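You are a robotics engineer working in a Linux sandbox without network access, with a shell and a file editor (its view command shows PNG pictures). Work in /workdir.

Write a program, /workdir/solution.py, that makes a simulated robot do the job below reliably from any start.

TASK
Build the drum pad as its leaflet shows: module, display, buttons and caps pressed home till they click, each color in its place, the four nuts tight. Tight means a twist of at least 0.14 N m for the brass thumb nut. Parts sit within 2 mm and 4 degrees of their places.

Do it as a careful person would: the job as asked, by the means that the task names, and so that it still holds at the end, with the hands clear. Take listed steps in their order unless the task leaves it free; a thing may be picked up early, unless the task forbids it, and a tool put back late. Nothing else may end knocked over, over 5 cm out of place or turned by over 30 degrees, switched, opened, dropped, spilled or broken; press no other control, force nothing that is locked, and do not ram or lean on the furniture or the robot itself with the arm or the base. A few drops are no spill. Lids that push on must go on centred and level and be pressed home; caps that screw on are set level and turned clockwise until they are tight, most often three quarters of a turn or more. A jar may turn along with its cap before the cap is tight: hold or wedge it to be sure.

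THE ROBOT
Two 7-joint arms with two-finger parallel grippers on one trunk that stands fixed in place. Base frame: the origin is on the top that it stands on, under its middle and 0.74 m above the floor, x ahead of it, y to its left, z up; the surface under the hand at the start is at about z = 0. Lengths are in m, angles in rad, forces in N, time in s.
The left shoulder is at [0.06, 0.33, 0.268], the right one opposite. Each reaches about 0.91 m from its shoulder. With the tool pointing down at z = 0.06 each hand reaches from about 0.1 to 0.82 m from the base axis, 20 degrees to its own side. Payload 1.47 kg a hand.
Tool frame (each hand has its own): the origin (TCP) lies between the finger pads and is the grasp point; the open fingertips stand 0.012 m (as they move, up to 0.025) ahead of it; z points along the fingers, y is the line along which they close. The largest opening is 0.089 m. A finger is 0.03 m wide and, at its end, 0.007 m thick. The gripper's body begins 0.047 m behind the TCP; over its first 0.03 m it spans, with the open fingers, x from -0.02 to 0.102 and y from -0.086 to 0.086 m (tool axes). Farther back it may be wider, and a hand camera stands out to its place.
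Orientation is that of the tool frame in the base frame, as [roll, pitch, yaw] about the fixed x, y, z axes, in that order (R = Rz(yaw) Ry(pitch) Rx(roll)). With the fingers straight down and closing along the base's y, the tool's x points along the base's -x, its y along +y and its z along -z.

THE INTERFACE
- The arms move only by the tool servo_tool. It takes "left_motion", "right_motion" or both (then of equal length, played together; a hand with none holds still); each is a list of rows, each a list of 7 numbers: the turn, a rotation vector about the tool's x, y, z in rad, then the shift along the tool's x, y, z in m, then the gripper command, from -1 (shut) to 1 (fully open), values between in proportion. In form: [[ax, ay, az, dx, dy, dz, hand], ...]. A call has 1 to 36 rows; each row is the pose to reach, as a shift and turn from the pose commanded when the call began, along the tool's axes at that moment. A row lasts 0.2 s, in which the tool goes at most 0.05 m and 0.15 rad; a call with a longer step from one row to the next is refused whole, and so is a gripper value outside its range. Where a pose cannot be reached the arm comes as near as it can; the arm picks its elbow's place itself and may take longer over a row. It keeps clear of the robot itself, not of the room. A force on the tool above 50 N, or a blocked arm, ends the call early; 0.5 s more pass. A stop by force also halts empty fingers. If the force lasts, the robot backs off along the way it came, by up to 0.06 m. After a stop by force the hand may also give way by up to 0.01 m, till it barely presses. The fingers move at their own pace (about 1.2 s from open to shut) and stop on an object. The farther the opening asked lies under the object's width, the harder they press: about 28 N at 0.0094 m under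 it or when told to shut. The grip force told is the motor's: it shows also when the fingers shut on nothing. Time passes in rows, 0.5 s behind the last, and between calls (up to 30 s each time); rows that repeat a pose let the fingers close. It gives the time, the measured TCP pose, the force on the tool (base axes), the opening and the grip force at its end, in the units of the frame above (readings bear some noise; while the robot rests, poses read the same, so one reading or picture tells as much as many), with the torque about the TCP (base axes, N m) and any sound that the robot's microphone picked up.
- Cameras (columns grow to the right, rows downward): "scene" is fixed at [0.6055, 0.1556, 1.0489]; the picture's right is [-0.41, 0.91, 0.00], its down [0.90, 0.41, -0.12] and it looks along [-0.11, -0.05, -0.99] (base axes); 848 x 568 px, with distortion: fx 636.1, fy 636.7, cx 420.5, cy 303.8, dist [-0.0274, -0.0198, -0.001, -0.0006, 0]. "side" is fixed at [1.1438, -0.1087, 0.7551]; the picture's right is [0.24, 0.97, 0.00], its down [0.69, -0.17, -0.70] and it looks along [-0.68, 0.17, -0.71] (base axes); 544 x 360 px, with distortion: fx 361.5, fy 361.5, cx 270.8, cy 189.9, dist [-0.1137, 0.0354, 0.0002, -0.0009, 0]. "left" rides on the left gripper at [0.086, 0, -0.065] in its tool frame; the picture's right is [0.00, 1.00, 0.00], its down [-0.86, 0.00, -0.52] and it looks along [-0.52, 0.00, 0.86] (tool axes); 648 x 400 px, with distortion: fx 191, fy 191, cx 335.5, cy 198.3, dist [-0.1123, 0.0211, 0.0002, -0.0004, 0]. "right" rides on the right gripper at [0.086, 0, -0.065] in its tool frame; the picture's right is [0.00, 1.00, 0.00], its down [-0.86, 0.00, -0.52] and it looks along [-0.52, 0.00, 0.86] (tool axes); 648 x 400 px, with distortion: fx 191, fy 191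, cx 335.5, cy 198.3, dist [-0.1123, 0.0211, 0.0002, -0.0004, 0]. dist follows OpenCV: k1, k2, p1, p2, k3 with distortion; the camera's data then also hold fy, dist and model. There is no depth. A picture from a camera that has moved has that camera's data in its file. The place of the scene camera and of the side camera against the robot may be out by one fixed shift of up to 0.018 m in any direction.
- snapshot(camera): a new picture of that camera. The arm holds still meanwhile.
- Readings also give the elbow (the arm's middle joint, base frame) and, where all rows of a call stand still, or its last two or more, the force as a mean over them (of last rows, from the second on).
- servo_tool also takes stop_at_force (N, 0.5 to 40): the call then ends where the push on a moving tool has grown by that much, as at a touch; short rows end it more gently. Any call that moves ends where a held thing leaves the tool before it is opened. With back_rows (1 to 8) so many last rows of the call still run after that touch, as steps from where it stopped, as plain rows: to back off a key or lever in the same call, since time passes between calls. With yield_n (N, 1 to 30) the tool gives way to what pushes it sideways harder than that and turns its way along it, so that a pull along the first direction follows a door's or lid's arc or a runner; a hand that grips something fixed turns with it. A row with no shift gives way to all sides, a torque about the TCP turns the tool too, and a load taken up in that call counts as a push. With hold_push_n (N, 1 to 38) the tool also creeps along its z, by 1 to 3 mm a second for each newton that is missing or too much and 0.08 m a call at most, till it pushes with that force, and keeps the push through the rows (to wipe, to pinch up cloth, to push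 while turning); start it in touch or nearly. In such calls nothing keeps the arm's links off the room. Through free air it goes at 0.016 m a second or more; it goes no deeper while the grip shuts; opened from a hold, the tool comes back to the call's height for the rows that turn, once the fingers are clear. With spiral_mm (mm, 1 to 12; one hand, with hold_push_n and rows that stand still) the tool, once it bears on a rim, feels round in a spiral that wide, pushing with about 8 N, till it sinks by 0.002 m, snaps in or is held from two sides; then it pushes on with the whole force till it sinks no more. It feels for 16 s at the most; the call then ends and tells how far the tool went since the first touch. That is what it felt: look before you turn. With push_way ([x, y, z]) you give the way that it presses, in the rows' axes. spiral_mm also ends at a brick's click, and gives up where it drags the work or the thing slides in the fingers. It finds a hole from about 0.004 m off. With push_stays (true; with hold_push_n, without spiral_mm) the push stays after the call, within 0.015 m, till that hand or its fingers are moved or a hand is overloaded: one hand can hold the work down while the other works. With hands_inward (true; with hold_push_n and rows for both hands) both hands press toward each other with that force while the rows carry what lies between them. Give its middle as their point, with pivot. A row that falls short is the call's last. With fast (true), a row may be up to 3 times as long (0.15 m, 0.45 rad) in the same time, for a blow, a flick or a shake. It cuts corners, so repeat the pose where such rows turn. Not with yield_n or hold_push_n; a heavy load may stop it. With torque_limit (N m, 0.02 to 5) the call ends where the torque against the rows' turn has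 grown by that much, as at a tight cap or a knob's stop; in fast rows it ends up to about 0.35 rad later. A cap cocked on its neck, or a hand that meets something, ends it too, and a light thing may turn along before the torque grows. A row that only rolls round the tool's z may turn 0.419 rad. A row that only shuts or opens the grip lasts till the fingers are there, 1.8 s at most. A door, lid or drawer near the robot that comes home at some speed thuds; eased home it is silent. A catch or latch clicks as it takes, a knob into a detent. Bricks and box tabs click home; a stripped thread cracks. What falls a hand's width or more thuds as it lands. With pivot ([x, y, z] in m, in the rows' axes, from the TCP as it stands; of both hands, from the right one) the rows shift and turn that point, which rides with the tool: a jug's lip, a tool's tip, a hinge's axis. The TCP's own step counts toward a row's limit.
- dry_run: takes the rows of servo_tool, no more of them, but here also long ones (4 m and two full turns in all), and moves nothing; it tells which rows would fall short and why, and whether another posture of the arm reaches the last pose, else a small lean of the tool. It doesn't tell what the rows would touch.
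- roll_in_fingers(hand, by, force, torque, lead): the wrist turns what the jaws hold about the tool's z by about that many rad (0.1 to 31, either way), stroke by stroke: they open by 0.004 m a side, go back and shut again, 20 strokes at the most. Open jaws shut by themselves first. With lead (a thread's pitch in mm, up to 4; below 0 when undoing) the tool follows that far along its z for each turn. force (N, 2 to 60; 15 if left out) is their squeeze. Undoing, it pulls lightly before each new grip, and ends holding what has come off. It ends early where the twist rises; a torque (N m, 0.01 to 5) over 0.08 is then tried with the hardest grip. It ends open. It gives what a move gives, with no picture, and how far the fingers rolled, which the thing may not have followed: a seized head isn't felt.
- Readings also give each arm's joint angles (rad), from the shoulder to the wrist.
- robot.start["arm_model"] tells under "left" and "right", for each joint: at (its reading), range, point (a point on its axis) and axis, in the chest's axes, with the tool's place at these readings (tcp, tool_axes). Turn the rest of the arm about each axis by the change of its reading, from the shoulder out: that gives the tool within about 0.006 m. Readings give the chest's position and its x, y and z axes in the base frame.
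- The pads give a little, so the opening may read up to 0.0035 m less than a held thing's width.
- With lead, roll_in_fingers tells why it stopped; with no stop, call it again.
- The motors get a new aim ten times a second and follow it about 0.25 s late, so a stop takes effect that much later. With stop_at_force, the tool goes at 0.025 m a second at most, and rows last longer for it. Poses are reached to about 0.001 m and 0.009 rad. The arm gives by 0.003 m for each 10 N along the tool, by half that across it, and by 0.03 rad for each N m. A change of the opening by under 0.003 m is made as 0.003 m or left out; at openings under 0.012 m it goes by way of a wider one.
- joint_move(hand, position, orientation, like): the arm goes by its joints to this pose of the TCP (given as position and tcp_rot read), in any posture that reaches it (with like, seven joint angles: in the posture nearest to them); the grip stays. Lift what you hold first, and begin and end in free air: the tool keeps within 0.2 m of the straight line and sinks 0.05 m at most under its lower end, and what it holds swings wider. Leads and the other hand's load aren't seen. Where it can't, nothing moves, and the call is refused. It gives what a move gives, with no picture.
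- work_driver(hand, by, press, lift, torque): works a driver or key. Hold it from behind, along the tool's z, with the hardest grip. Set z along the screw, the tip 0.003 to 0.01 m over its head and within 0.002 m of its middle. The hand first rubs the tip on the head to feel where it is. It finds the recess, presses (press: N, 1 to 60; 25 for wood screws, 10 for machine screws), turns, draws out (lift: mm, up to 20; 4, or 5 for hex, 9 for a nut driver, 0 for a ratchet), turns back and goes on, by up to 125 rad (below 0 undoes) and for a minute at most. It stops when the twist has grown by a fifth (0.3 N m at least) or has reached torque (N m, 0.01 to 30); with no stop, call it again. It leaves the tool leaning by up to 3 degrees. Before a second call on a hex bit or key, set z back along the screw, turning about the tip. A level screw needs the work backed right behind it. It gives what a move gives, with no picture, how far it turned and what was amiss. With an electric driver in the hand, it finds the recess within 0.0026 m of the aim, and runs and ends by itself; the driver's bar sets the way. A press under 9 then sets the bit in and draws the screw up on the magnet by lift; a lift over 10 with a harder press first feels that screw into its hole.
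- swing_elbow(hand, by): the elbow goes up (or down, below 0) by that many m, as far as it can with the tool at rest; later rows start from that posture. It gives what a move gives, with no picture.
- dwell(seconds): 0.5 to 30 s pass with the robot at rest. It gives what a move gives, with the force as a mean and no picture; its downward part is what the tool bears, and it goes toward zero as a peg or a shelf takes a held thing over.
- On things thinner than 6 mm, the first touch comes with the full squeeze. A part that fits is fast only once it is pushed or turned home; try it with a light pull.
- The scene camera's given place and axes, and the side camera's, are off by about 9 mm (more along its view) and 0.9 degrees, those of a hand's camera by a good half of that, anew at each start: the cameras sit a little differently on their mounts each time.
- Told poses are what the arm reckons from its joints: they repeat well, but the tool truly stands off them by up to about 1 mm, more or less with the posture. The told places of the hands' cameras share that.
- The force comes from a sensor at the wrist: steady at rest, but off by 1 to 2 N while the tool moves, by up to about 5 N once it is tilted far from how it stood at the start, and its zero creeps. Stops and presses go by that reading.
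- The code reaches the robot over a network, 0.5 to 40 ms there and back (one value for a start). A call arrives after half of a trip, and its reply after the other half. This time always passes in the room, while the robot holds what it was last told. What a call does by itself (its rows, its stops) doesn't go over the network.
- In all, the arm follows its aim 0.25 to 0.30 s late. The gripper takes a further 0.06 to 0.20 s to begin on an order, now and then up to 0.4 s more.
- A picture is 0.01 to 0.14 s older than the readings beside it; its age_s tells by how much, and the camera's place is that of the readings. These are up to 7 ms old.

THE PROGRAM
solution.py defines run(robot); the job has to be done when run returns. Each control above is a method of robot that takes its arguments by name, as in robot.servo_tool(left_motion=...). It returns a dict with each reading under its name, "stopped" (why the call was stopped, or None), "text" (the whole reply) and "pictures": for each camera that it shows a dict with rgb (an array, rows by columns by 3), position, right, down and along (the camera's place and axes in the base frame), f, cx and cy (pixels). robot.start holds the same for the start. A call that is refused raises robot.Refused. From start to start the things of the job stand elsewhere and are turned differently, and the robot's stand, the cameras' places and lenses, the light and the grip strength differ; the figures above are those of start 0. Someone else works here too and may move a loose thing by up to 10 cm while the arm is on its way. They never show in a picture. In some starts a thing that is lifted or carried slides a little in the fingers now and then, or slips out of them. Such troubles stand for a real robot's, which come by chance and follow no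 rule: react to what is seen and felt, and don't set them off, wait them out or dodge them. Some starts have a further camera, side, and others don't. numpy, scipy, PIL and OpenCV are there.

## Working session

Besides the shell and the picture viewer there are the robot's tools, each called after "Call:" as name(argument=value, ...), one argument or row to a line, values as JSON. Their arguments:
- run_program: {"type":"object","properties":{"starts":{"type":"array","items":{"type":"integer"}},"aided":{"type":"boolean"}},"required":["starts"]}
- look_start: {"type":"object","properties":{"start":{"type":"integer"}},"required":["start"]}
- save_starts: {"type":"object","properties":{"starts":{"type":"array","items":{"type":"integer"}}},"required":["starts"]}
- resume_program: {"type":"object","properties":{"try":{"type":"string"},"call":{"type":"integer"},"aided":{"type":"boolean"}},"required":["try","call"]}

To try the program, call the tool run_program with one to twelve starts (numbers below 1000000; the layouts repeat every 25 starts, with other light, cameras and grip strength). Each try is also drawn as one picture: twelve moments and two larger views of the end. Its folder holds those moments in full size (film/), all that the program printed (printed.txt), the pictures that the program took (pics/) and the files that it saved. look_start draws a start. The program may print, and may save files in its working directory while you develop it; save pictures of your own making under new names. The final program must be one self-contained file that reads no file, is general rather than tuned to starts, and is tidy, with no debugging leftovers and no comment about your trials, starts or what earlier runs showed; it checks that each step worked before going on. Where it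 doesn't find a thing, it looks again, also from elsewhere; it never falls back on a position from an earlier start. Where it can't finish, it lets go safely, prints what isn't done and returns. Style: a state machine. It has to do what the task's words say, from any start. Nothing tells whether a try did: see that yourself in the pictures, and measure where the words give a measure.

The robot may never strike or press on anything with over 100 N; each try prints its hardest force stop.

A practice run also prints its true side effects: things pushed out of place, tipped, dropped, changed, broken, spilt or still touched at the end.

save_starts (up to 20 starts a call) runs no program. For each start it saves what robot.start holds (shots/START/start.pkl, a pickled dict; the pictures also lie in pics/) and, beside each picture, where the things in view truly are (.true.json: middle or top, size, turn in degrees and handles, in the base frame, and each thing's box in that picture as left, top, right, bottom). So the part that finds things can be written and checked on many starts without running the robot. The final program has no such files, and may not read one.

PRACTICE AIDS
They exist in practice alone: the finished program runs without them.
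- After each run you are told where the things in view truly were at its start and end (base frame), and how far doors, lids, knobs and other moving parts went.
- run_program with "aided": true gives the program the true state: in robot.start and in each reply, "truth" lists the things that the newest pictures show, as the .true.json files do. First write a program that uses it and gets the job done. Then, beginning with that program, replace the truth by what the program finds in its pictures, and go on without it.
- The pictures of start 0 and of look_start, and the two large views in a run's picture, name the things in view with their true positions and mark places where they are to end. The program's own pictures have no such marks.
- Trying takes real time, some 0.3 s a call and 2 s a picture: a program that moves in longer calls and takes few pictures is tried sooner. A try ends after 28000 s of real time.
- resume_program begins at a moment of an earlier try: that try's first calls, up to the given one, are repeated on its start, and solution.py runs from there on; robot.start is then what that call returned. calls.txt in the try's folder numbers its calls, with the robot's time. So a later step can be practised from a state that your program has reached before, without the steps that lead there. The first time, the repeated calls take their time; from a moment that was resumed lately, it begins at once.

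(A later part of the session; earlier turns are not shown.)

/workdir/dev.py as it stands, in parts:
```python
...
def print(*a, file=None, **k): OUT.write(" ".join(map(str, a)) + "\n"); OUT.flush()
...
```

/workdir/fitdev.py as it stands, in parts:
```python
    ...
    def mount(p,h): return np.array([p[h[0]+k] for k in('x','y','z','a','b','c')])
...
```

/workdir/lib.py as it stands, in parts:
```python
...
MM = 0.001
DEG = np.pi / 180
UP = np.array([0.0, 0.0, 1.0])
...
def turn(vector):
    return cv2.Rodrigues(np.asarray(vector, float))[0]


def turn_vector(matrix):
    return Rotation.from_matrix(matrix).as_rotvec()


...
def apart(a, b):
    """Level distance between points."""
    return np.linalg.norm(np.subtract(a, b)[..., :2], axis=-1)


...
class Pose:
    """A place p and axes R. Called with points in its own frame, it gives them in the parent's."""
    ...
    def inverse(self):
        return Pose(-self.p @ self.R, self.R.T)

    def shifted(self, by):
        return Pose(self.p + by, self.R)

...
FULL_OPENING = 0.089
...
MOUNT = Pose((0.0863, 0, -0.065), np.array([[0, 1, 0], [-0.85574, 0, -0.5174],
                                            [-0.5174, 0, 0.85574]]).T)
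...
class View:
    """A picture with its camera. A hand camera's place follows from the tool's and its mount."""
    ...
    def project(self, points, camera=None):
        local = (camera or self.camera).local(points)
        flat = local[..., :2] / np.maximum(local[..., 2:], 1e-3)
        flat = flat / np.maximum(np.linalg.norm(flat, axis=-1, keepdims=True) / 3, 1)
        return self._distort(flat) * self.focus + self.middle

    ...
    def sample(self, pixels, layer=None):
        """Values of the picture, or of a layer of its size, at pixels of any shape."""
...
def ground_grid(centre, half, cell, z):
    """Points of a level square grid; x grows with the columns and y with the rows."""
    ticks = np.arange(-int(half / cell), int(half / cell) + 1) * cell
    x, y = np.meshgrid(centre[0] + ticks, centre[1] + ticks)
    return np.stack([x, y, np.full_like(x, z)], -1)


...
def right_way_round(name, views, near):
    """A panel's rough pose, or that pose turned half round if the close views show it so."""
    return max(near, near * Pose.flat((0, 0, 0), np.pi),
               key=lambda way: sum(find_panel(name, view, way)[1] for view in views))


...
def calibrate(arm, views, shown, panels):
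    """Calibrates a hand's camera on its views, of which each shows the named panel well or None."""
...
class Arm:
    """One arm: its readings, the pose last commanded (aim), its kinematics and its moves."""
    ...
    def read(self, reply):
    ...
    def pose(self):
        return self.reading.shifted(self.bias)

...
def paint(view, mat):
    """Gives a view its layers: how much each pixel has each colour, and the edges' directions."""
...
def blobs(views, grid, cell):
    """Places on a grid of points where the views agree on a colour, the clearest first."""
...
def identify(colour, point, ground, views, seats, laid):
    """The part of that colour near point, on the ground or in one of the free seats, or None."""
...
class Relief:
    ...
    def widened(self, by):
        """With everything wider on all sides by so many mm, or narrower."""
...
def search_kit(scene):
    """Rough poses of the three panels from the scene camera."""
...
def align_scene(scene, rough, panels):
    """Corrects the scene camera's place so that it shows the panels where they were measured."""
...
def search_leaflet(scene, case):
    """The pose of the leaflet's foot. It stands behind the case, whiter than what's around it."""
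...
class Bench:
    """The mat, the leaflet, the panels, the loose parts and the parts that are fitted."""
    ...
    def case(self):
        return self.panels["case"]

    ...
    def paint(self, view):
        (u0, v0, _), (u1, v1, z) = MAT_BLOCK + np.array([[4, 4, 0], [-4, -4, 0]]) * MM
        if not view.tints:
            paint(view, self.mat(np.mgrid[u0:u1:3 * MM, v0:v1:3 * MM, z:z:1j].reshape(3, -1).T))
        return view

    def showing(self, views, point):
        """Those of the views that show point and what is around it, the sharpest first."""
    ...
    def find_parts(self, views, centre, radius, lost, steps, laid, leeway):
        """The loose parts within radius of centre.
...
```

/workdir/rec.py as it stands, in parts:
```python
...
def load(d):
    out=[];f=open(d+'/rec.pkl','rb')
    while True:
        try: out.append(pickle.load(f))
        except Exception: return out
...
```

```bash
cd /workdir
ls runs/040_start128 runs/040_start128/pics | head -40; ls runs/040_start128/pics | wc -l; ls runs/040_start128/pics | tail -8; tail -5 runs/040_start128/calls.txt; ls runs/040_start137/pics | tail -12; cat t129.py t130.py t76.py
```

```text
runs/040_start128:
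calls.txt
film
film.png
pics
printed.txt
solution.py

runs/040_start128/pics:
000_left.json
000_left.png
000_right.json
000_right.png
000_scene.json
000_scene.png
000_side.json
000_side.png
006_scene.json
006_scene.png
009_right.json
009_right.png
011_right.json
011_right.png
014_right.json
014_right.png
016_right.json
016_right.png
018_right.json
018_right.png
020_right.json
020_right.png
023_right.json
023_right.png
029_left.json
029_left.png
032_left.json
032_left.png
034_left.json
034_left.png
036_left.json
334
746_left.json
746_left.png
748_left.json
748_left.png
750_left.json
750_left.png
752_left.json
752_left.png
702 1205.3 s servo_tool
703 1206.2 s servo_tool
704 1208.5 s servo_tool
705 1209.4 s servo_tool
706 1210.4 s servo_tool
968_left.json
968_left.png
970_left.json
970_left.png
972_left.json
972_left.png
988_right.json
988_right.png
990_right.json
990_right.png
998_scene.json
998_scene.png
from t76 import *
d='runs/039_start212'
job,V=state_views(d,'467_search.pkl',range(467,503));V[0].told=job.scene_camera;b=job.bench
print([(p.kind,p.colour,round(p.score,2),(p.pose.p/MM).round()[:2].tolist()) for p in b.loose])
V=[b.paint(v) for v in V]
T={tuple(t['centre']):t for v in V for t in v.truth if 'button' in t['name']}
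grid=ground_grid(b.case.p,0.67,3*MM,0);grid[...,2]=b.ground.widened(-4)(grid)+9*MM
steps=[s for s in job.todo if s.kind=='button'];seats={s:b.case*s.place for s in steps}
for rise,c,pt in blobs(V,grid,3*MM):
    if c in('yellow','brass') and abs(b.mat.local(pt)[0])<.58 and -.26<b.mat.local(pt)[1]<.24 and not PANELS['case'].covers(b.case,pt):
        sh=b.showing(V,pt);part=len(sh)>1 and identify(c,pt,b.ground,sh,seats,None)
        print(c,round(rise,2),(pt/MM).round(),len(sh),part and (part.kind,round(part.score,2),round(part.pose.tilt/DEG),(part.pose.p/MM).round()))
im=V[0].rgb.astype(np.uint8)
for p in b.loose:im=rec.draw(V[0],p.edges(V[0])[0],1,im)
cv2.imwrite('v/a.png',im[...,::-1])
from t76 import *
d='runs/039_start212'
job,V=state_views(d,'467_search.pkl',range(467,503));V[0].told=job.scene_camera;b=job.bench
V=[b.paint(v) for v in V];p=np.array([.365,.227,.023]);sh=b.showing(V,p)
part=identify('yellow',p,b.ground,sh,{},None)
print([(v.call,round(float(sharpness(v,p)),2),round(float(suit(part,[v])[0]),2),v.sample(v.project(p[None]+UP*.008))[0].round().tolist(),v.sample(v.project(p[None]+[-.03,0,-.014]))[0].round().tolist()) for v in sh])
def cr(v,layer):
    w=copy.copy(v);w.rgb=np.dstack([layer]*3);return crop(w,p,36,3)
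cv2.imwrite('v/a.png',np.vstack([np.hstack([crop(v,p,36,3) for v in sh]),np.hstack([cr(v,v.tints['yellow']) for v in sh])]))
import sys,pickle,numpy as np,cv2
exec(open('lib.py').read());exec(open('dev.py').read().split("def versus")[0].replace("OUT = open('out.txt', 'w')","OUT=sys.stdout")); exec("class Saver"+open('dev.py').read().split("class Saver")[1].split("STATES =")[0])
import rec;Job.state=Job.choose
def state_views(d,st,calls):
    r=rec.load(d)
    class Rb: start=r[0][2]
    job,name=load_job(d+'/st/'+st,Rb);arms={a.side:a for a in job.arms};V=[]
    for k,(n,kw,o) in enumerate(r):
        if isinstance(o,tuple) or k>max(calls):continue
        if 'left_position' in o:
            for a in job.arms:a.read(o)
        if n=='snapshot' and k in calls:
            c=kw['camera'];v=View(rec.pic(o['pictures'][c]),arms.get(c));v.call=k;v.truth=things(o);V.append(v)
    return job,V
def crop(v,p,half=28,scale=5):
    x,y=v.project(p);return cv2.resize(cv2.getRectSubPix(v.rgb.astype(np.uint8),(2*half,2*half),(float(x),float(y))),None,fx=scale,fy=scale,interpolation=cv2.INTER_CUBIC)[...,::-1]
if __name__=='__main__':
    rows=[]
    for st,a,b in(('405_inspect.pkl',405,413),('792_inspect.pkl',792,804),('781_set_down.pkl',0,0)):
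        if not a:continue
        import os
        st=min((f for f in os.listdir('runs/028_start127/st') if 'inspect' in f),key=lambda f:abs(int(f.split('_')[0])-a))
        a=int(st.split('_')[0])
        job,V=state_views('runs/028_start127',st,range(a,a+13));p=job.part.pose.p
        print(st,[v.call for v in V],job.part.pose.axis.round(2),[(v.camera.p-p).round(3) for v in V])
        row=[crop(v,p) for v in V][:4];rows.append(np.hstack(row+[0*row[0]]*(4-len(row))))
    cv2.imwrite('v/a.png',np.vstack(rows))
```

View /workdir/runs/040_start128/film.png

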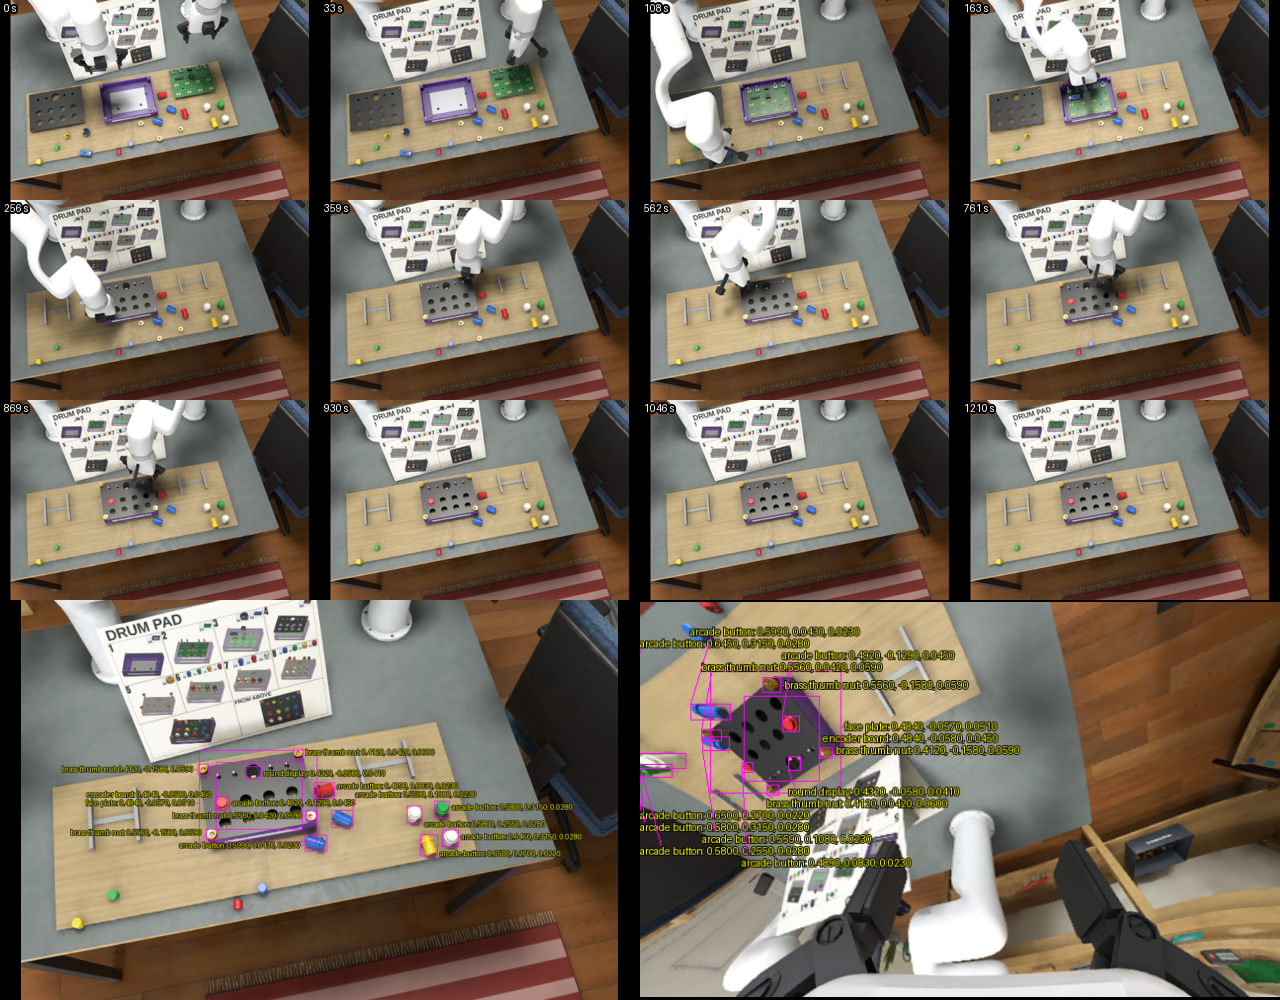

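View /workdir/runs/040_start137/film.png

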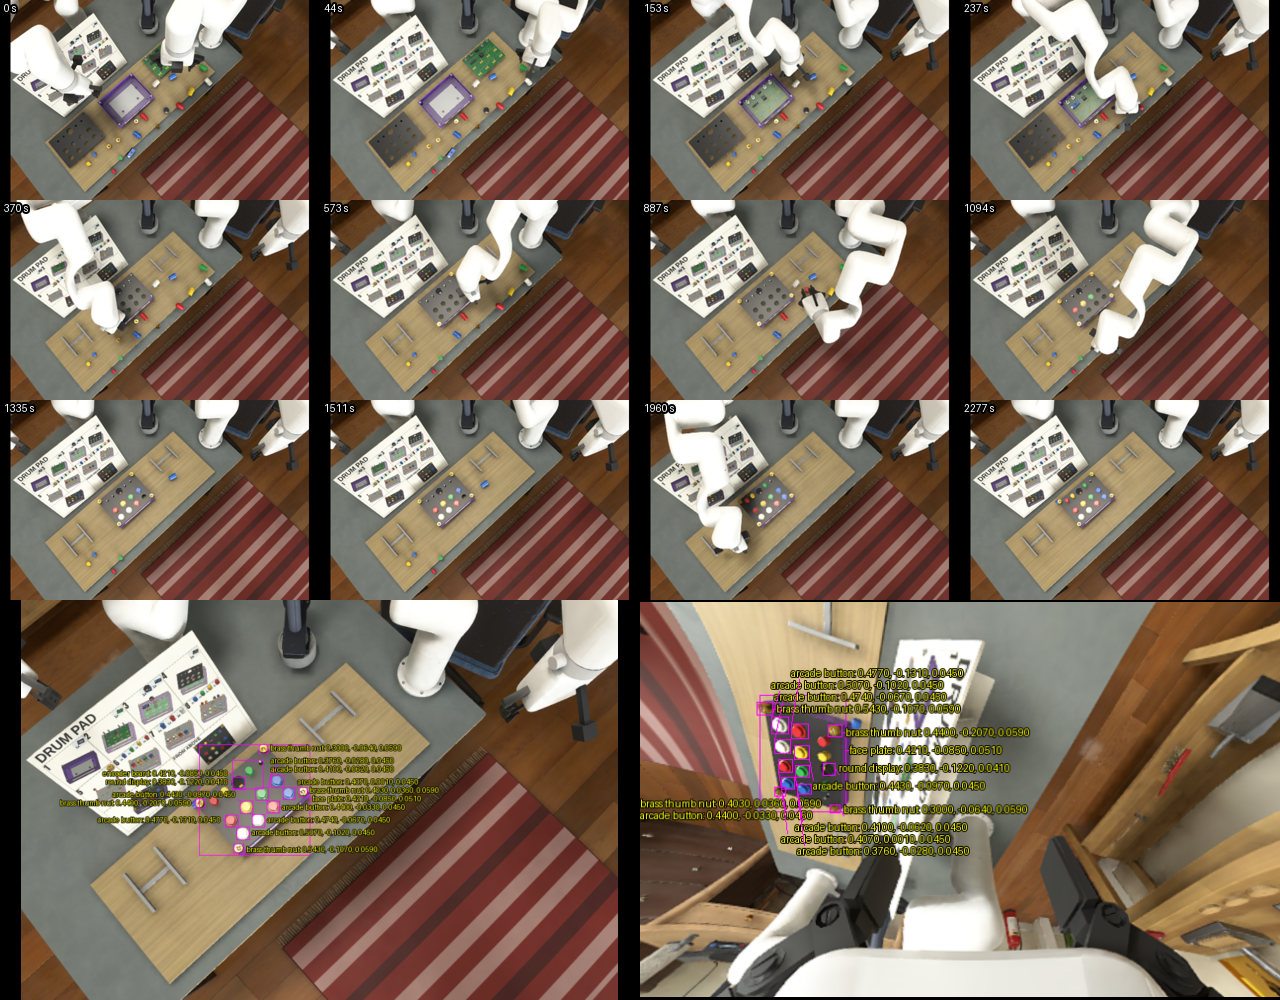

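```bash
cd /workdir && ls runs/040_start128/pics/*.png | xargs -n1 basename | sort -n | tr '\n' ' ' | cut -c1-2600; echo; ls runs/040_start137/pics/*.png | xargs -n1 basename | sort -n | tail -60 | tr '\n' ' '; echo; cat runs/040_start128/pics/009_right.json; grep -l "pics" t*.py | tr '\n' ' '; cat src/b_kit.py
```

```text
000_left.png 000_right.png 000_scene.png 000_side.png 006_scene.png 009_right.png 011_right.png 014_right.png 016_right.png 018_right.png 020_right.png 023_right.png 029_left.png 032_left.png 034_left.png 036_left.png 039_left.png 041_left.png 043_left.png 047_right.png 050_right.png 056_right.png 070_right.png 075_right.png 077_right.png 084_right.png 104_right.png 106_right.png 112_right.png 130_right.png 132_right.png 138_right.png 152_right.png 159_right.png 161_right.png 167_right.png 229_left.png 231_left.png 238_left.png 296_right.png 298_right.png 304_right.png 371_left.png 373_left.png 378_left.png 437_left.png 439_left.png 452_left.png 454_left.png 462_left.png 477_scene.png 479_right.png 482_right.png 484_right.png 486_right.png 488_right.png 490_right.png 493_left.png 495_left.png 497_left.png 499_left.png 501_left.png 503_left.png 508_scene.png 510_right.png 512_right.png 514_right.png 516_right.png 518_right.png 520_right.png 523_left.png 525_left.png 527_left.png 529_left.png 531_left.png 533_left.png 538_scene.png 540_right.png 542_right.png 544_right.png 546_right.png 548_right.png 550_right.png 553_left.png 555_left.png 557_left.png 561_left.png 563_left.png 565_left.png 570_scene.png 572_right.png 574_right.png 576_right.png 578_right.png 580_right.png 582_right.png 587_left.png 589_left.png 591_left.png 593_left.png 595_left.png 597_left.png 604_scene.png 608_right.png 610_right.png 612_right.png 614_right.png 616_right.png 618_right.png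 621_left.png 623_left.png 625_left.png 627_left.png 629_left.png 631_left.png 638_scene.png 640_right.png 642_right.png 644_right.png 646_right.png 648_right.png 650_right.png 653_left.png 655_left.png 657_left.png 659_left.png 661_left.png 663_left.png 668_scene.png 670_right.png 672_right.png 674_right.png 676_right.png 678_right.png 680_right.png 683_left.png 685_left.png 687_left.png 689_left.png 691_left.png 693_left.png 697_scene.png 699_right.png 701_right.png 703_right.png 705_right.png 707_right.png 709_right.png 712_left.png 714_left.png 717_left.png 719_left.png 721_left.png 723_left.png 727_scene.png 729_right.png 731_right.png 733_right.png 735_right.png 737_right.png 739_right.png 742_left.png 744_left.png 746_left.png 748_left.png 750_left.png 752_left.png 

1232_right.png 1248_left.png 1254_left.png 1268_right.png 1270_right.png 1281_scene.png 1284_right.png 1286_right.png 1288_right.png 1292_right.png 1294_right.png 1296_right.png 1299_left.png 1301_left.png 1303_left.png 1305_left.png 1307_left.png 1309_left.png 1312_right.png 1314_right.png 1322_right.png 1324_right.png 1326_right.png 1328_right.png 1331_left.png 1333_left.png 1339_left.png 1341_left.png 1344_right.png 1346_right.png 1348_right.png 1350_right.png 1352_right.png 1357_right.png 1359_right.png 1367_right.png 1369_right.png 1371_right.png 1373_right.png 1376_left.png 1378_left.png 1380_left.png 1382_left.png 1384_left.png 1390_right.png 1392_right.png 1397_right.png 1399_right.png 1404_right.png 1406_right.png 1411_right.png 1413_right.png 1415_right.png 1417_right.png 1419_right.png 1424_right.png 1426_right.png 1428_right.png 1430_right.png 1434_right.png 
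{"position": [0.4547, -0.429, 0.201], "right": [-0.9788, -0.2048, 0.0008], "down": [-0.175, 0.8381, 0.5166], "along": [-0.1065, 0.5055, -0.8562], "f": 191.0, "cx": 335.5, "cy": 198.3, "fy": 191.0, "dist": [-0.1123, 0.0211, 0.0002, -0.0004, 0], "model": "radial", "age_s": 0.04}t101.py t77.py t90.py t92.py t93.py t95.py t99.py truth.py # ------------------------------------------------------------------------------------------------
# The kit. Its frames have u to the right and v upward in the leaflet's view from above.
# ------------------------------------------------------------------------------------------------

MAT = 9 * MM
BUTTON_HOLES = [(u, v) for v in (-8, -50) for u in (-72, -24, 24, 72)]
SHAFTS = [(u, 52) for u in (-72, -38, 38, 72)]
STUDS = [(-100, -72), (100, 72), (100, -72), (-100, 72)]
PINS = [(-48, -29), (48, -29), (78, 19)]


def is_purple(rgb):
    r, g, b = np.moveaxis(rgb, -1, 0)
    return ((b > 1.07 * g + 4) & (r > 1.05 * g + 3) & (b > 0.9 * r)).astype(np.float32)


def is_green(rgb):
    r, g, b = np.moveaxis(rgb, -1, 0)
    return ((g > 1.25 * r + 4) & (g > 1.1 * b + 4)).astype(np.float32)


def is_grey(rgb):
    g = rgb[..., 1]
    return ((np.ptp(rgb, axis=-1) < 0.27 * g + 8) * np.where(g < 135, 1, 0.6)).astype(np.float32)


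def block(u, v, width, depth, low, high):
    """A box given in mm, as its lowest and its highest corner."""
    return np.array([(u - width / 2, v - depth / 2, low),
                     (u + width / 2, v + depth / 2, high)]) * MM


def reverse(edges):
    return edges * [1, 1, 1, -1, -1, -1]


def riser(spacing, length):
    return [block(side * spacing, 0, 10, length, 0, 23) for side in (-1, 1)] + [
        block(0, 0, 2 * spacing, 14, 0, 16)]


class Panel:
    """One of the three large things. Its origin is the middle of its top, which rests at rest."""

    def __init__(self, size, rest, tint, face, edges, blocks, stand=()):
        self.size, self.rest, self.tint = np.array(size) * MM, rest * MM, tint
        self.face, self.edges = np.vstack(face)[:, :3], np.vstack(edges)
        self.blocks, self.stand = blocks, stand

    def covers(self, pose, points, margin=0.0):
        return (np.abs(pose.local(points)[..., :2]) < self.size / 2 + margin).all(-1)


PANELS = {
    "case": Panel(
        (220, 164), 49, is_purple, [frame(0, 0, 0, 195, 140, 6, 5)],
        [frame(0, 0, 0, 219.7, 163.6, 18, 14), frame(0, 0, 0, 212.1, 156, 14, 10),
         frame(0, 0, -30.6, 148.9, 99.4, 14, 10)] + [ring(u, v, -28, 4.6, 8) for u, v in PINS],
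        [block(0, 0, 220, 164, -40, -31)] + [block(u, v, 6, 6, -40, 15) for u, v in STUDS]
        + [block(u, v, 11, 11, -40, 0) for u, v in STUDS]
        + [block(u, 0, 4, 164, -40, 0) for u in (-108, 108)]
        + [block(0, v, 220, 4, -40, 0) for v in (-80, 80)]),
    "board": Panel(
        (180, 132), 25, is_green, [frame(0, 0, 0, 165, 70, 6, 3), frame(0, -10, 0, 90, 40, 3, 1)],
        [frame(0, 0, 0, 179.4, 131.4, 16, 12)] + [ring(u, v, 0, 2.5, 6) for u, v in PINS]
        + [frame(u + side, v, 0, 6.6, 10.6, 1, 2) for u, v in BUTTON_HOLES for side in (-5, 5)],
        [block(0, 0, 180, 132, -2, 0), block(0, 16, 20, 20, 0, 16), block(-54, 19, 36, 8, 0, 9),
         block(0, 52, 20, 8, 0, 11.6)] + [block(u, v, 13, 13, 0, 8) for u, v in SHAFTS]
        + [block(u, v, 6, 6, 0, 42) for u, v in SHAFTS], riser(55, 96)),
    "plate": Panel(
        (220, 164), 27, is_grey,
        [frame(0, 0, 0, 195, 150, 6, 5), frame(0, 0, 0, 100, 55, 4, 0)],
        [frame(0, 0, 0, 219.6, 163.6, 16, 12), ring(0, 52, 0, 16.6, 20)]
        + [ring(u, v, 0, 12.1, 14) for u, v in BUTTON_HOLES]
        + [ring(u, v, 0, 4.7, 6) for u, v in SHAFTS],
        [block(0, 0, 220, 164, -4, 0)], riser(48, 122)),
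}
MAT_BLOCK = block(0, -35.5, 856, 307, 0, 9)
LEAFLET = np.array([(-211, 0, 2), (211, 0, 2), (211, 146, 268), (-211, 146, 268)])
LEAFLET_EDGES = np.vstack([line(LEAFLET[k - 1], LEAFLET[k], 20) for k in range(4)])
LEAFLET_BLOCKS = [block(0, 146, 422, 292 * (1 - k / 14), 0, 268 * (k + 1) / 14) for k in range(14)]


class Shape:
    """A small part, about its middle: drums (radius, from, to) and a box in mm, and marks on its
    two ends. Seen from outside, every edge has the part's own colour on its left.

    The box shows edges of its own only if the shape is boxy.
    """

    def __init__(self, height, drums, top=(), bottom=(), box=None, bevel=0, holes=(), boxy=False):
        self.height, self.box, self.holes, self.boxy = height * MM, box, holes, boxy
        down = np.r_[0, 0, self.height / 2, np.zeros(6)]
        skin = [ring(0, 0, z, r, int(r * 2.5))[:, :3] for radius, low, high in drums
                for z in np.linspace(low, high, int((high - low) / 3) + 2) for r in (radius, 4)]
        self.skin = np.vstack(skin + ([box_points(*np.array(box) * MM, 3 * MM)] if box else []))
        self.skin -= down[:3]
        drums = [(radius, max(low, bevel), min(high, height - bevel))
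                 for radius, low, high in drums]
        self.drums = (np.reshape(drums, (-1, 3)) - [0, height / 2, height / 2]) * MM
        self.top, self.bottom = (np.reshape(marks, (-1, 6)) - down[:6] for marks in (top, bottom))
        rims = [(ring(0, 0, z, radius, int(radius * 1.8)), way * UP)
                for radius, *ends in drums for z, way in zip(ends, (-1, 1))]
        self.rims = np.vstack([box_rims(*box) if boxy else np.zeros((0, 9))] + [
            np.c_[rim, np.cross(rim[:, 3:], UP) + way] for rim, way in rims]) - down

    def edges(self, eye):
        """The edges that show from eye, in the part's frame, and which of them part two colours."""
        rows = [self.rims]
        for radius, low, high in self.drums:
            half = np.arccos(min(1, radius / np.hypot(*eye[:2])))
            count = int((high - low) / (3.5 * MM) * np.hypot(*unit(eye)[:2]) + 0.5)
            for share in (-1, -0.5, -0.17, 0.17, 0.5, 1) if self.holes else (-1, 1):
                out = level(heading(eye) + share * half)
                rows += [[np.r_[radius * out + UP * z, UP, out]]
                         for z in low + (high - low) * (np.arange(count) + 0.5) / max(count, 1)]
        points, tangents, outward = np.hsplit(np.vstack(rows), 3)
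        rays = (points + 0.2 * MM * outward - eye)[:, None]
        shown, bold = self.free(eye, rays, 1), self.free(eye, rays, 9)
        sense = np.sign((np.cross(tangents, eye - points) * outward).sum(1, keepdims=True))
        marks = np.vstack([self.top[unit(eye - self.top[:, :3])[:, 2] > 0.2],
                           self.bottom[unit(eye - self.bottom[:, :3])[:, 2] < -0.2]])
        return (np.vstack([np.c_[points, tangents * sense][shown], marks]),
                np.r_[bold[shown], np.ones(len(marks), bool)])

    def free(self, eye, rays, limit):
        """Which rays from eye miss the part, up to limit times their length."""
        enter, leave = np.sort((self.drums[:, 1:] - eye[2]) / (rays[..., 2:] + 1e-12), axis=2).T
        nearest = (-(rays[..., :2] @ eye[:2]) / ((rays[..., :2] ** 2).sum(2) + 1e-12)).T
        share = np.clip(nearest, enter, np.minimum(leave, limit)).T
        gap = np.linalg.norm(eye[:2] + share[..., None] * rays[..., :2], axis=2)
        missed = ((gap > self.drums[:, 0]) | (enter.T > limit)).all(1)
        if self.boxy:
            faces = (np.array(self.box) * MM - UP * self.height / 2 - eye) / (rays + 1e-12)
            missed &= faces.min(1).max(1) > faces.max(1).min(1, initial=limit)
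        return missed

    def depth(self, axes):
        """How far it reaches below its middle when turned so."""
        return -float((self.skin @ axes[2]).min())


SHAPES = {
    "button": Shape(38.5, [(11.6, 0, 26.5), (14.4, 26.5, 30.8), (11.1, 30.8, 38.5)], bevel=0.7),
    "cap": Shape(17.6, [(9.2, 0, 17.6)], bottom=ring(0, 0, 0, 3.3, 8), bevel=0.9, holes=(-1,)),
    "nut": Shape(13, [(6.2, 0, 3.8), (9.8, 3.8, 13)], reverse(ring(0, 0, 13, 2.7, 6)),
                 ring(0, 0, 0, 2.7, 6), bevel=0.1, holes=(-1, 1)),
    "display": Shape(20, [(14.8, 9.2, 18.4)], reverse(np.vstack([
        ring(0, 0, 20.1, 13.5, 16)[np.r_[:10, 14:16]], frame(0, -10.5, 20.7, 9.6, 5.5, 5, 4)])),
        box=[(-13, -7, 0), (13, 7, 20)]),
    "module": Shape(14, [], np.vstack([
        frame(0, 0, 11.1, 46.1, 20.1, 12, 4), reverse(frame(4, 0, 12, 9, 9, 3, 3)),
        reverse(frame(-18.6, 0, 14.1, 8, 8, 3, 3)[:9])]), box=[(-23, -10, 0), (23, 10, 12)]),
}
# How these two show when overturned, in blue and black, and the tilts and rolls they then rest at.
OVERTURNED = {
    "display": (Shape(20, [(14.8, 9, 19.5)], box=[(-12, -6.2, 0), (12, 6.2, 9)], boxy=True),
                [(46, 0), (180, 0), (90, 0), (90, 45), (90, 90), (90, 135)]),
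    "module": (Shape(14, [], box=[(-23, -10, 0), (23, 10, 12)], boxy=True),
               [(90, 0), (90, 90), (180, 0)]),
}
# Their pieces, as points on them, and whether each is blue.
PIECES = {
    "display": [(box_points(*block(0, 0, 23, 11, 0, 9), 1), False),
                (np.vstack([ring(0, 0, z, 14.4, 16)[:, :3] for z in (9.2, 19.5)]), True),
                (ring(0, 0, 20, 13.2, 16)[:, :3], False)],
    "module": [(box_points(*block(0, 0, 45, 19, 0, 9.5), 1), False),
               (box_points(*block(0, 0, 45, 19, 9.5, 11), 1), True)],
}
KINDS = {"red": ("button", "cap"), "green": ("button", "cap"), "white": ("button",),
         "blue": ("button", "cap", "module"), "yellow": ("button", "cap"), "brass": ("nut",),
         "slate": ("display",)}


class Fit:
    """How a kind of part is held and fitted, in mm and N.

    width is what the fingers span on a band around the height waist, and neck what they span when
    they hold it for fitting, with their tips at the height tips. foot is its seat's height above
    the table. It meets its seat entry above that, and has found its way in if the force probe
    takes it below mouth.
    """

    def __init__(self, width, waist, band, neck, tips, foot, entry, mouth, probe):
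        self.width, self.waist, self.band = width * MM, waist * MM, band * MM
        self.neck, self.tips = neck * MM, tips * MM
        self.foot, self.entry, self.mouth = foot * MM, entry * MM, mouth * MM
        self.probe = probe


FITS = {"board": Fit(20, 10, 16, 20, 5, 23, 7, 3, 8),
        "module": Fit(20, 6, 9, 20, 4, 25, 9.5, 7, 20),
        "display": Fit(30, 13, 7.5, 30, 10, 31, 6.5, 4, 14),
        "plate": Fit(24, 2, 4, 24, 0, 49, 18, 5.5, 8),
        "nut": Fit(19.4, 8.4, 9, 19.4, 3.5, 53, 11, 8, 8),
        "button": Fit(28.8, 28.6, 4, 22.2, 31.8, 26, 27, 6, 12),
        "cap": Fit(18.4, 8.8, 9, 18.4, 6, 55, 12, 8, 12)}


class Step:
    """A step of the leaflet: what is fitted, the colours it can show, and its place in the case."""

    def __init__(self, kind, colour=None, at=(0, 0)):
        self.kind, self.colour, self.at = kind, colour, at
        self.shades = {colour, "slate"} if kind in OVERTURNED else {colour}
        top = ({"board": 25 * MM, "plate": 53 * MM}[kind] if kind in PANELS
               else FITS[kind].foot + SHAPES[kind].height / 2)
        self.place = Pose((at[0] * MM, at[1] * MM, top - PANELS["case"].rest))

    def __str__(self):
        return f"the {self.colour} {self.kind} at {self.at}" if self.colour else f"the {self.kind}"


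ROW = ("red", "yellow", "green", "blue")
STEPS = ([Step("board"), Step("module", "blue", (-54, 19)), Step("display", "slate", (0, 52)),
          Step("plate")] + [Step("nut", "brass", at) for at in STUDS]
         + [Step("button", *s) for s in zip(ROW + ("white", "white", "red", "blue"), BUTTON_HOLES)]
         + [Step("cap", *s) for s in zip(ROW, SHAFTS)])


# ------------------------------------------------------------------------------------------------
# The hand
# ------------------------------------------------------------------------------------------------

FULL_OPENING = 0.089
PAD = 15 * MM
MOUNT = Pose((0.0863, 0, -0.065), np.array([[0, 1, 0], [-0.85574, 0, -0.5174],
                                            [-0.5174, 0, 0.85574]]).T)
MOUNT_SPREAD = np.array([0.005, 0.005, 0.005, 0.01, 0.01, 0.01, 0.001])
FINGERTIPS = np.vstack([edge for side in (-1, 1) for edge in (
    line((15, side * 46, 10.8), (15, side * 51.3, 10.8), 2),
    line((15, side * 51.6, 10), (15, side * 51.6, -5), 4),
    line((10, side * 44.35, 10.3), (-15, side * 44.35, 10.3), 4),
    line((-15, side * 44.35, 8), (-15, side * 44.35, -15), 4))])


def tip_lead(opening):
    """How far the fingertips stand ahead of the TCP."""
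    return float(np.interp(opening / MM, [0, 20, 30, 45, 60, 75, 89],
                           [24.4, 25.4, 25.1, 23.5, 21, 17.3, 12.5])) * MM


def hand_boxes(opening):
    """The hand as boxes in the tool frame: pads, fingers, links, palm, camera, body and wrist."""
    inner, tip = opening / 2 / MM, tip_lead(opening) / MM
    halves = [((-15, inner, tip - 19), (15, inner + 6.5, tip)),
              ((-16, inner, tip - 40), (16, inner + 12, tip - 19)),
              ((-18, inner, -47), (18, inner + 34, tip - 44))]
    boxes = [((x0, side * y0, z0), (x1, side * y1, z1))
             for (x0, y0, z0), (x1, y1, z1) in halves for side in (-1, 1)]
    boxes += [((-21, -66 - inner / 2, -80), (21, 66 + inner / 2, -47)),
              ((66, -22, -95), (103, 22, -47)),
              ((-38, -60, -150), (38, 60, -80))]
    return np.array(boxes) * MM


@functools.lru_cache(64)
def hand_skin(opening):
    """Points on the hand. All but the pads have a margin around them."""
    margins = np.array([0, 0, 1, 1, 3, 3, 3, 3, 3]) * MM
    spacings = np.array([5, 5, 8, 8, 12, 12, 15, 13, 22]) * MM
    boxes = zip(hand_boxes(opening), margins, spacings)
    return np.vstack([box_points(low - margin, high + margin, spacing)
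                      for (low, high), margin, spacing in boxes])
```

```bash
cd /workdir && cat > replay.py <<'EOF'
# replay of a plain (unrecorded) try from its pics/
import sys,pickle,json,glob,os,numpy as np,cv2
exec(open('lib.py').read())
import rec
np.set_printoptions(suppress=True,linewidth=200)
class Rb: start=pickle.load(open('shots/0/start.pkl','rb'))
def pics(d,lo=1,hi=1e9):
    return sorted((int(os.path.basename(f).split('_')[0]),f) for f in glob.glob(d+'/pics/*.png') if lo<=int(os.path.basename(f).split('_')[0])<=hi)
def view(f,arms,opening=FULL_OPENING):
    p=json.load(open(f[:-3]+'json'));p['rgb']=cv2.imread(f)[...,::-1];c=f[:-4].split('_')[-1];a=arms.get(c)
    if a:
        R=np.stack([p[k] for k in('right','down','along')],1);a.reading=Pose(p['position'],turn(turn_vector(R)))*MOUNT.inverse();a.opening=opening
    v=View(p,a);v.call=int(os.path.basename(f).split('_')[0]);return v
def survey(d):
    arms={s:Arm(Rb,s) for s in('right','left')};L=pics(d)[:15];V=[view(f,arms) for _,f in L];scene=V[0]
    rough,panels=search_kit(scene),{}
    for arm,name in zip(arms.values(),('plate','board')):
        W=[v for v in V if v.arm is arm];rough[name]=right_way_round(name,W[:2],rough[name])
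        found,misfit=calibrate(arm,W,[name]*2+[None]*3+['case']*2,rough)
        off=panels.setdefault('case',found['case']).p-found['case'].p;arm.bias,panels[name]=arm.bias+off,found[name].shifted(off)
    align_scene(scene,rough,panels);b=Bench(panels,search_leaflet(scene,panels['case']))
    return arms,b,V
def crop(v,p,half=28,scale=5,layer=None):
    im=v.rgb if layer is None else np.dstack([layer]*3)
    x,y=v.project(p);return cv2.resize(cv2.getRectSubPix(im.astype(np.uint8),(2*half,2*half),(float(x),float(y))),None,fx=scale,fy=scale,interpolation=cv2.INTER_CUBIC)[...,::-1]
EOF
cat > t133.py <<'EOF'
from replay import *
d='runs/040_start128'
arms,b,V=survey(d);p=np.array([.65,.27,.022])
S=[view(f,arms) for _,f in pics(d,477,503)];S[0].told=V[0].told
rows=[]
for W in(V,S):
    W=[b.paint(v) for v in W]
    grid=ground_grid(b.case.p,0.67,3*MM,0);grid[...,2]=b.ground.widened(-4)(grid)+9*MM
    for rise,c,pt in blobs(W,grid,3*MM):
        if apart(pt,p)<.05:
            sh=b.showing(W,pt);part=len(sh)>1 and identify(c,pt,b.ground,sh,{},None)
            print(c,round(rise,2),(pt/MM).round(),len(sh),part and (part.kind,round(part.score,2),round(part.pose.tilt/DEG),(part.pose.p/MM).round()))
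    print([(q.kind,q.colour,round(q.score,2),(q.pose.p/MM).round()[:2].tolist()) for q in b.find_parts(W,b.case.p,.62,(),[],None,0) if apart(q.pose.p,p)<.08])
    sh=b.showing(W,p);print([(v.call,v.sample(v.project(p[None]+UP*.008))[0].round().tolist()) for v in sh])
    for lay in(None,'yellow','brass'):
        r=[crop(v,p,32,3,None if lay is None else v.tints[lay]) for v in sh];rows.append(np.hstack(r+[0*r[0]]*(5-len(r))))
cv2.imwrite('v/a.png',np.hstack([np.vstack(rows[:3]),np.vstack(rows[3:])])[:, :1920])
EOF
OMP_NUM_THREADS=1 python3 t133.py
```

```text
white 0.68 [646. 315.  18.] 5 ('button', 0.75, 0, array([644., 316.,  28.]))
yellow 0.65 [655. 276.  18.] 5 ('button', 0.42, 84, array([649., 271.,  23.]))
brass 0.46 [631. 267.  18.] 4 None
brass 0.34 [661. 264.  18.] 5 ('nut', np.float32(0.26), 90, array([663., 270.,  19.]))
[('button', 'white', 0.8, [579.0, 256.0]), ('button', 'white', 0.75, [644.0, 316.0]), ('button', 'yellow', 0.42, [649.0, 271.0])]
[(34, [204.0, 169.0, 68.0]), (36, [193.0, 156.0, 43.0]), (6, [255.0, 243.0, 115.0]), (32, [239.0, 213.0, 93.0]), (39, [227.0, 189.0, 51.0])]
white 0.71 [646. 315.  18.] 4 ('button', 0.82, 0, array([645., 316.,  28.]))
yellow 0.65 [658. 270.  18.] 4 ('cap', 0.46, 90, array([659., 271.,  18.]))
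yellow 0.62 [637. 273.  18.] 4 ('button', 0.43, 84, array([649., 271.,  23.]))
brass 0.44 [634. 264.  18.] 4 None
brass 0.37 [661. 273.  18.] 4 ('nut', np.float32(0.24), 90, array([661., 274.,  19.]))
[('button', 'white', 0.82, [645.0, 316.0]), ('button', 'white', 0.81, [580.0, 256.0]), ('cap', 'yellow', 0.46, [659.0, 271.0])]
[(493, [149.0, 124.0, 54.0]), (495, [163.0, 132.0, 38.0]), (477, [255.0, 247.0, 124.0]), (497, [238.0, 208.0, 82.0])]
```

View /workdir/v/a.png

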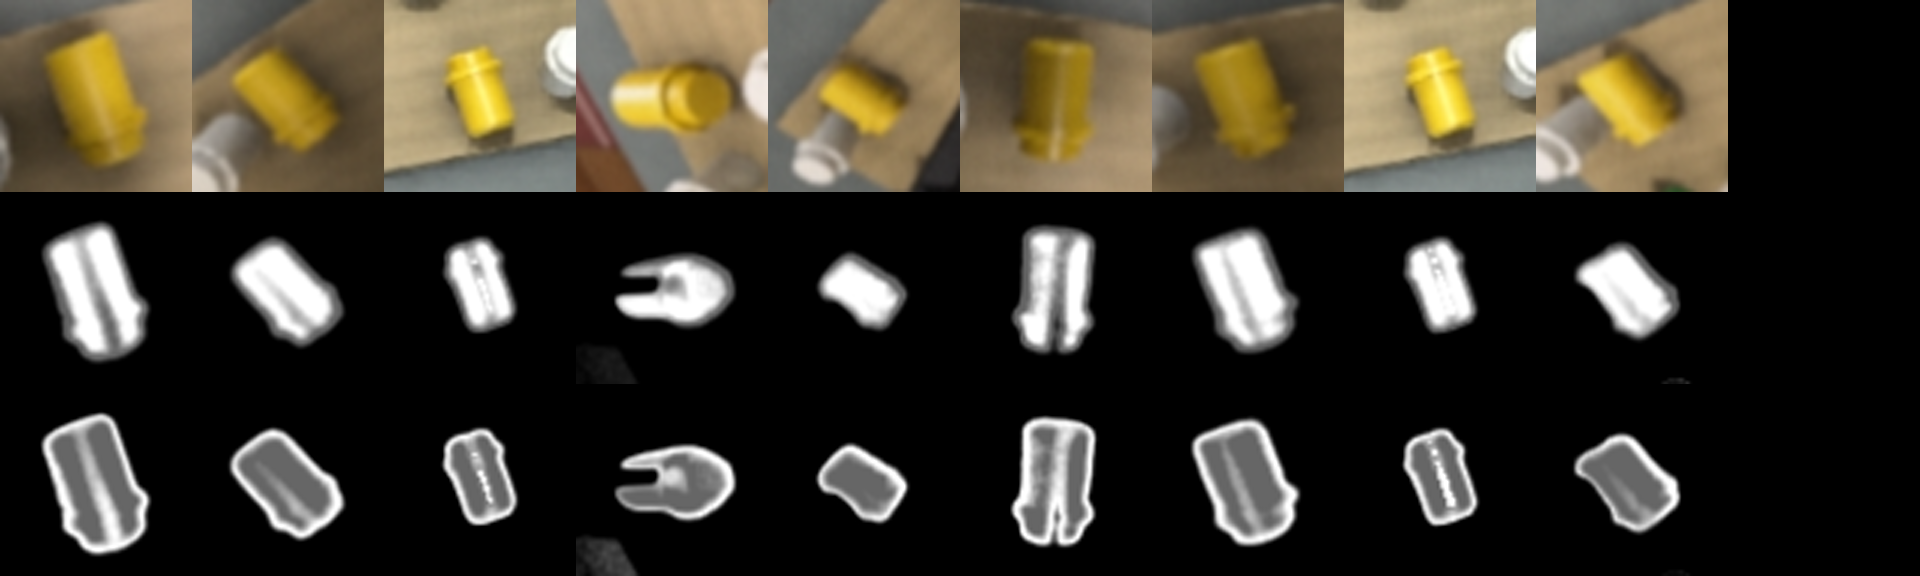

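```bash
cd /workdir
mkdir -p cal && cat > mk134.py <<'EOF'
from replay import *
L={}
for d in sorted(glob.glob('runs/0[234]*_start*')):
    if int(d[5:8])>=19 and len(pics(d))>=15 and [f[:-4].split('_')[-1] for _,f in pics(d)[:15]]==['scene']+['right']*7+['left']*7:L[int(d.split('start')[1])]=d
print(len(L),flush=True)
for s,d in sorted(L.items(),key=lambda x:x[1],reverse=True)[int(sys.argv[1])::2]:
    try:arms,b,V=survey(d)
    except Exception as e:print(s,repr(e));continue
    pickle.dump((d,{k:((a.mount.p,a.mount.R),a.bias) for k,a in arms.items()},{k:(p.p,p.R) for k,p in b.panels.items()},(b.leaflet.p,b.leaflet.R),(V[0].told.p,V[0].told.R)),open('cal/%d.pkl'%s,'wb'))
EOF
cat >> replay.py <<'EOF'
def cached(s):
    d,A,P,Lf,told=pickle.load(open('cal/%d.pkl'%s,'rb'));arms={k:Arm(Rb,k) for k in A}
    for k,(m,bias) in A.items():arms[k].mount,arms[k].bias=Pose(*m),bias
    V=[view(f,arms) for _,f in pics(d)[:15]];V[0].told=Pose(*told)
    return d,arms,Bench({k:Pose(*p) for k,p in P.items()},Pose(*Lf)),V
EOF
export OMP_NUM_THREADS=1; rm -f done134; nohup sh -c 'python3 mk134.py 0 > o1.txt 2>&1 & python3 mk134.py 1 > o2.txt 2>&1; wait; touch done134' >/dev/null 2>&1 &
cd /workdir; python3 - <<'EOF'
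import cv2,numpy as np
d='runs/040_start137/pics/'
ims=[cv2.imread(d+f+'.png') for f in('1268_right','1270_right','1312_right','1314_right')]
s=cv2.imread(d+'1281_scene.png')[150:550,100:748]
ims+= [s,cv2.imread(d+'1324_right.png')]
cv2.imwrite('v/a.png',np.vstack([np.hstack(ims[:2]),np.hstack(ims[2:4]),np.hstack(ims[4:])]))
EOF
```

```text
(no output)
```

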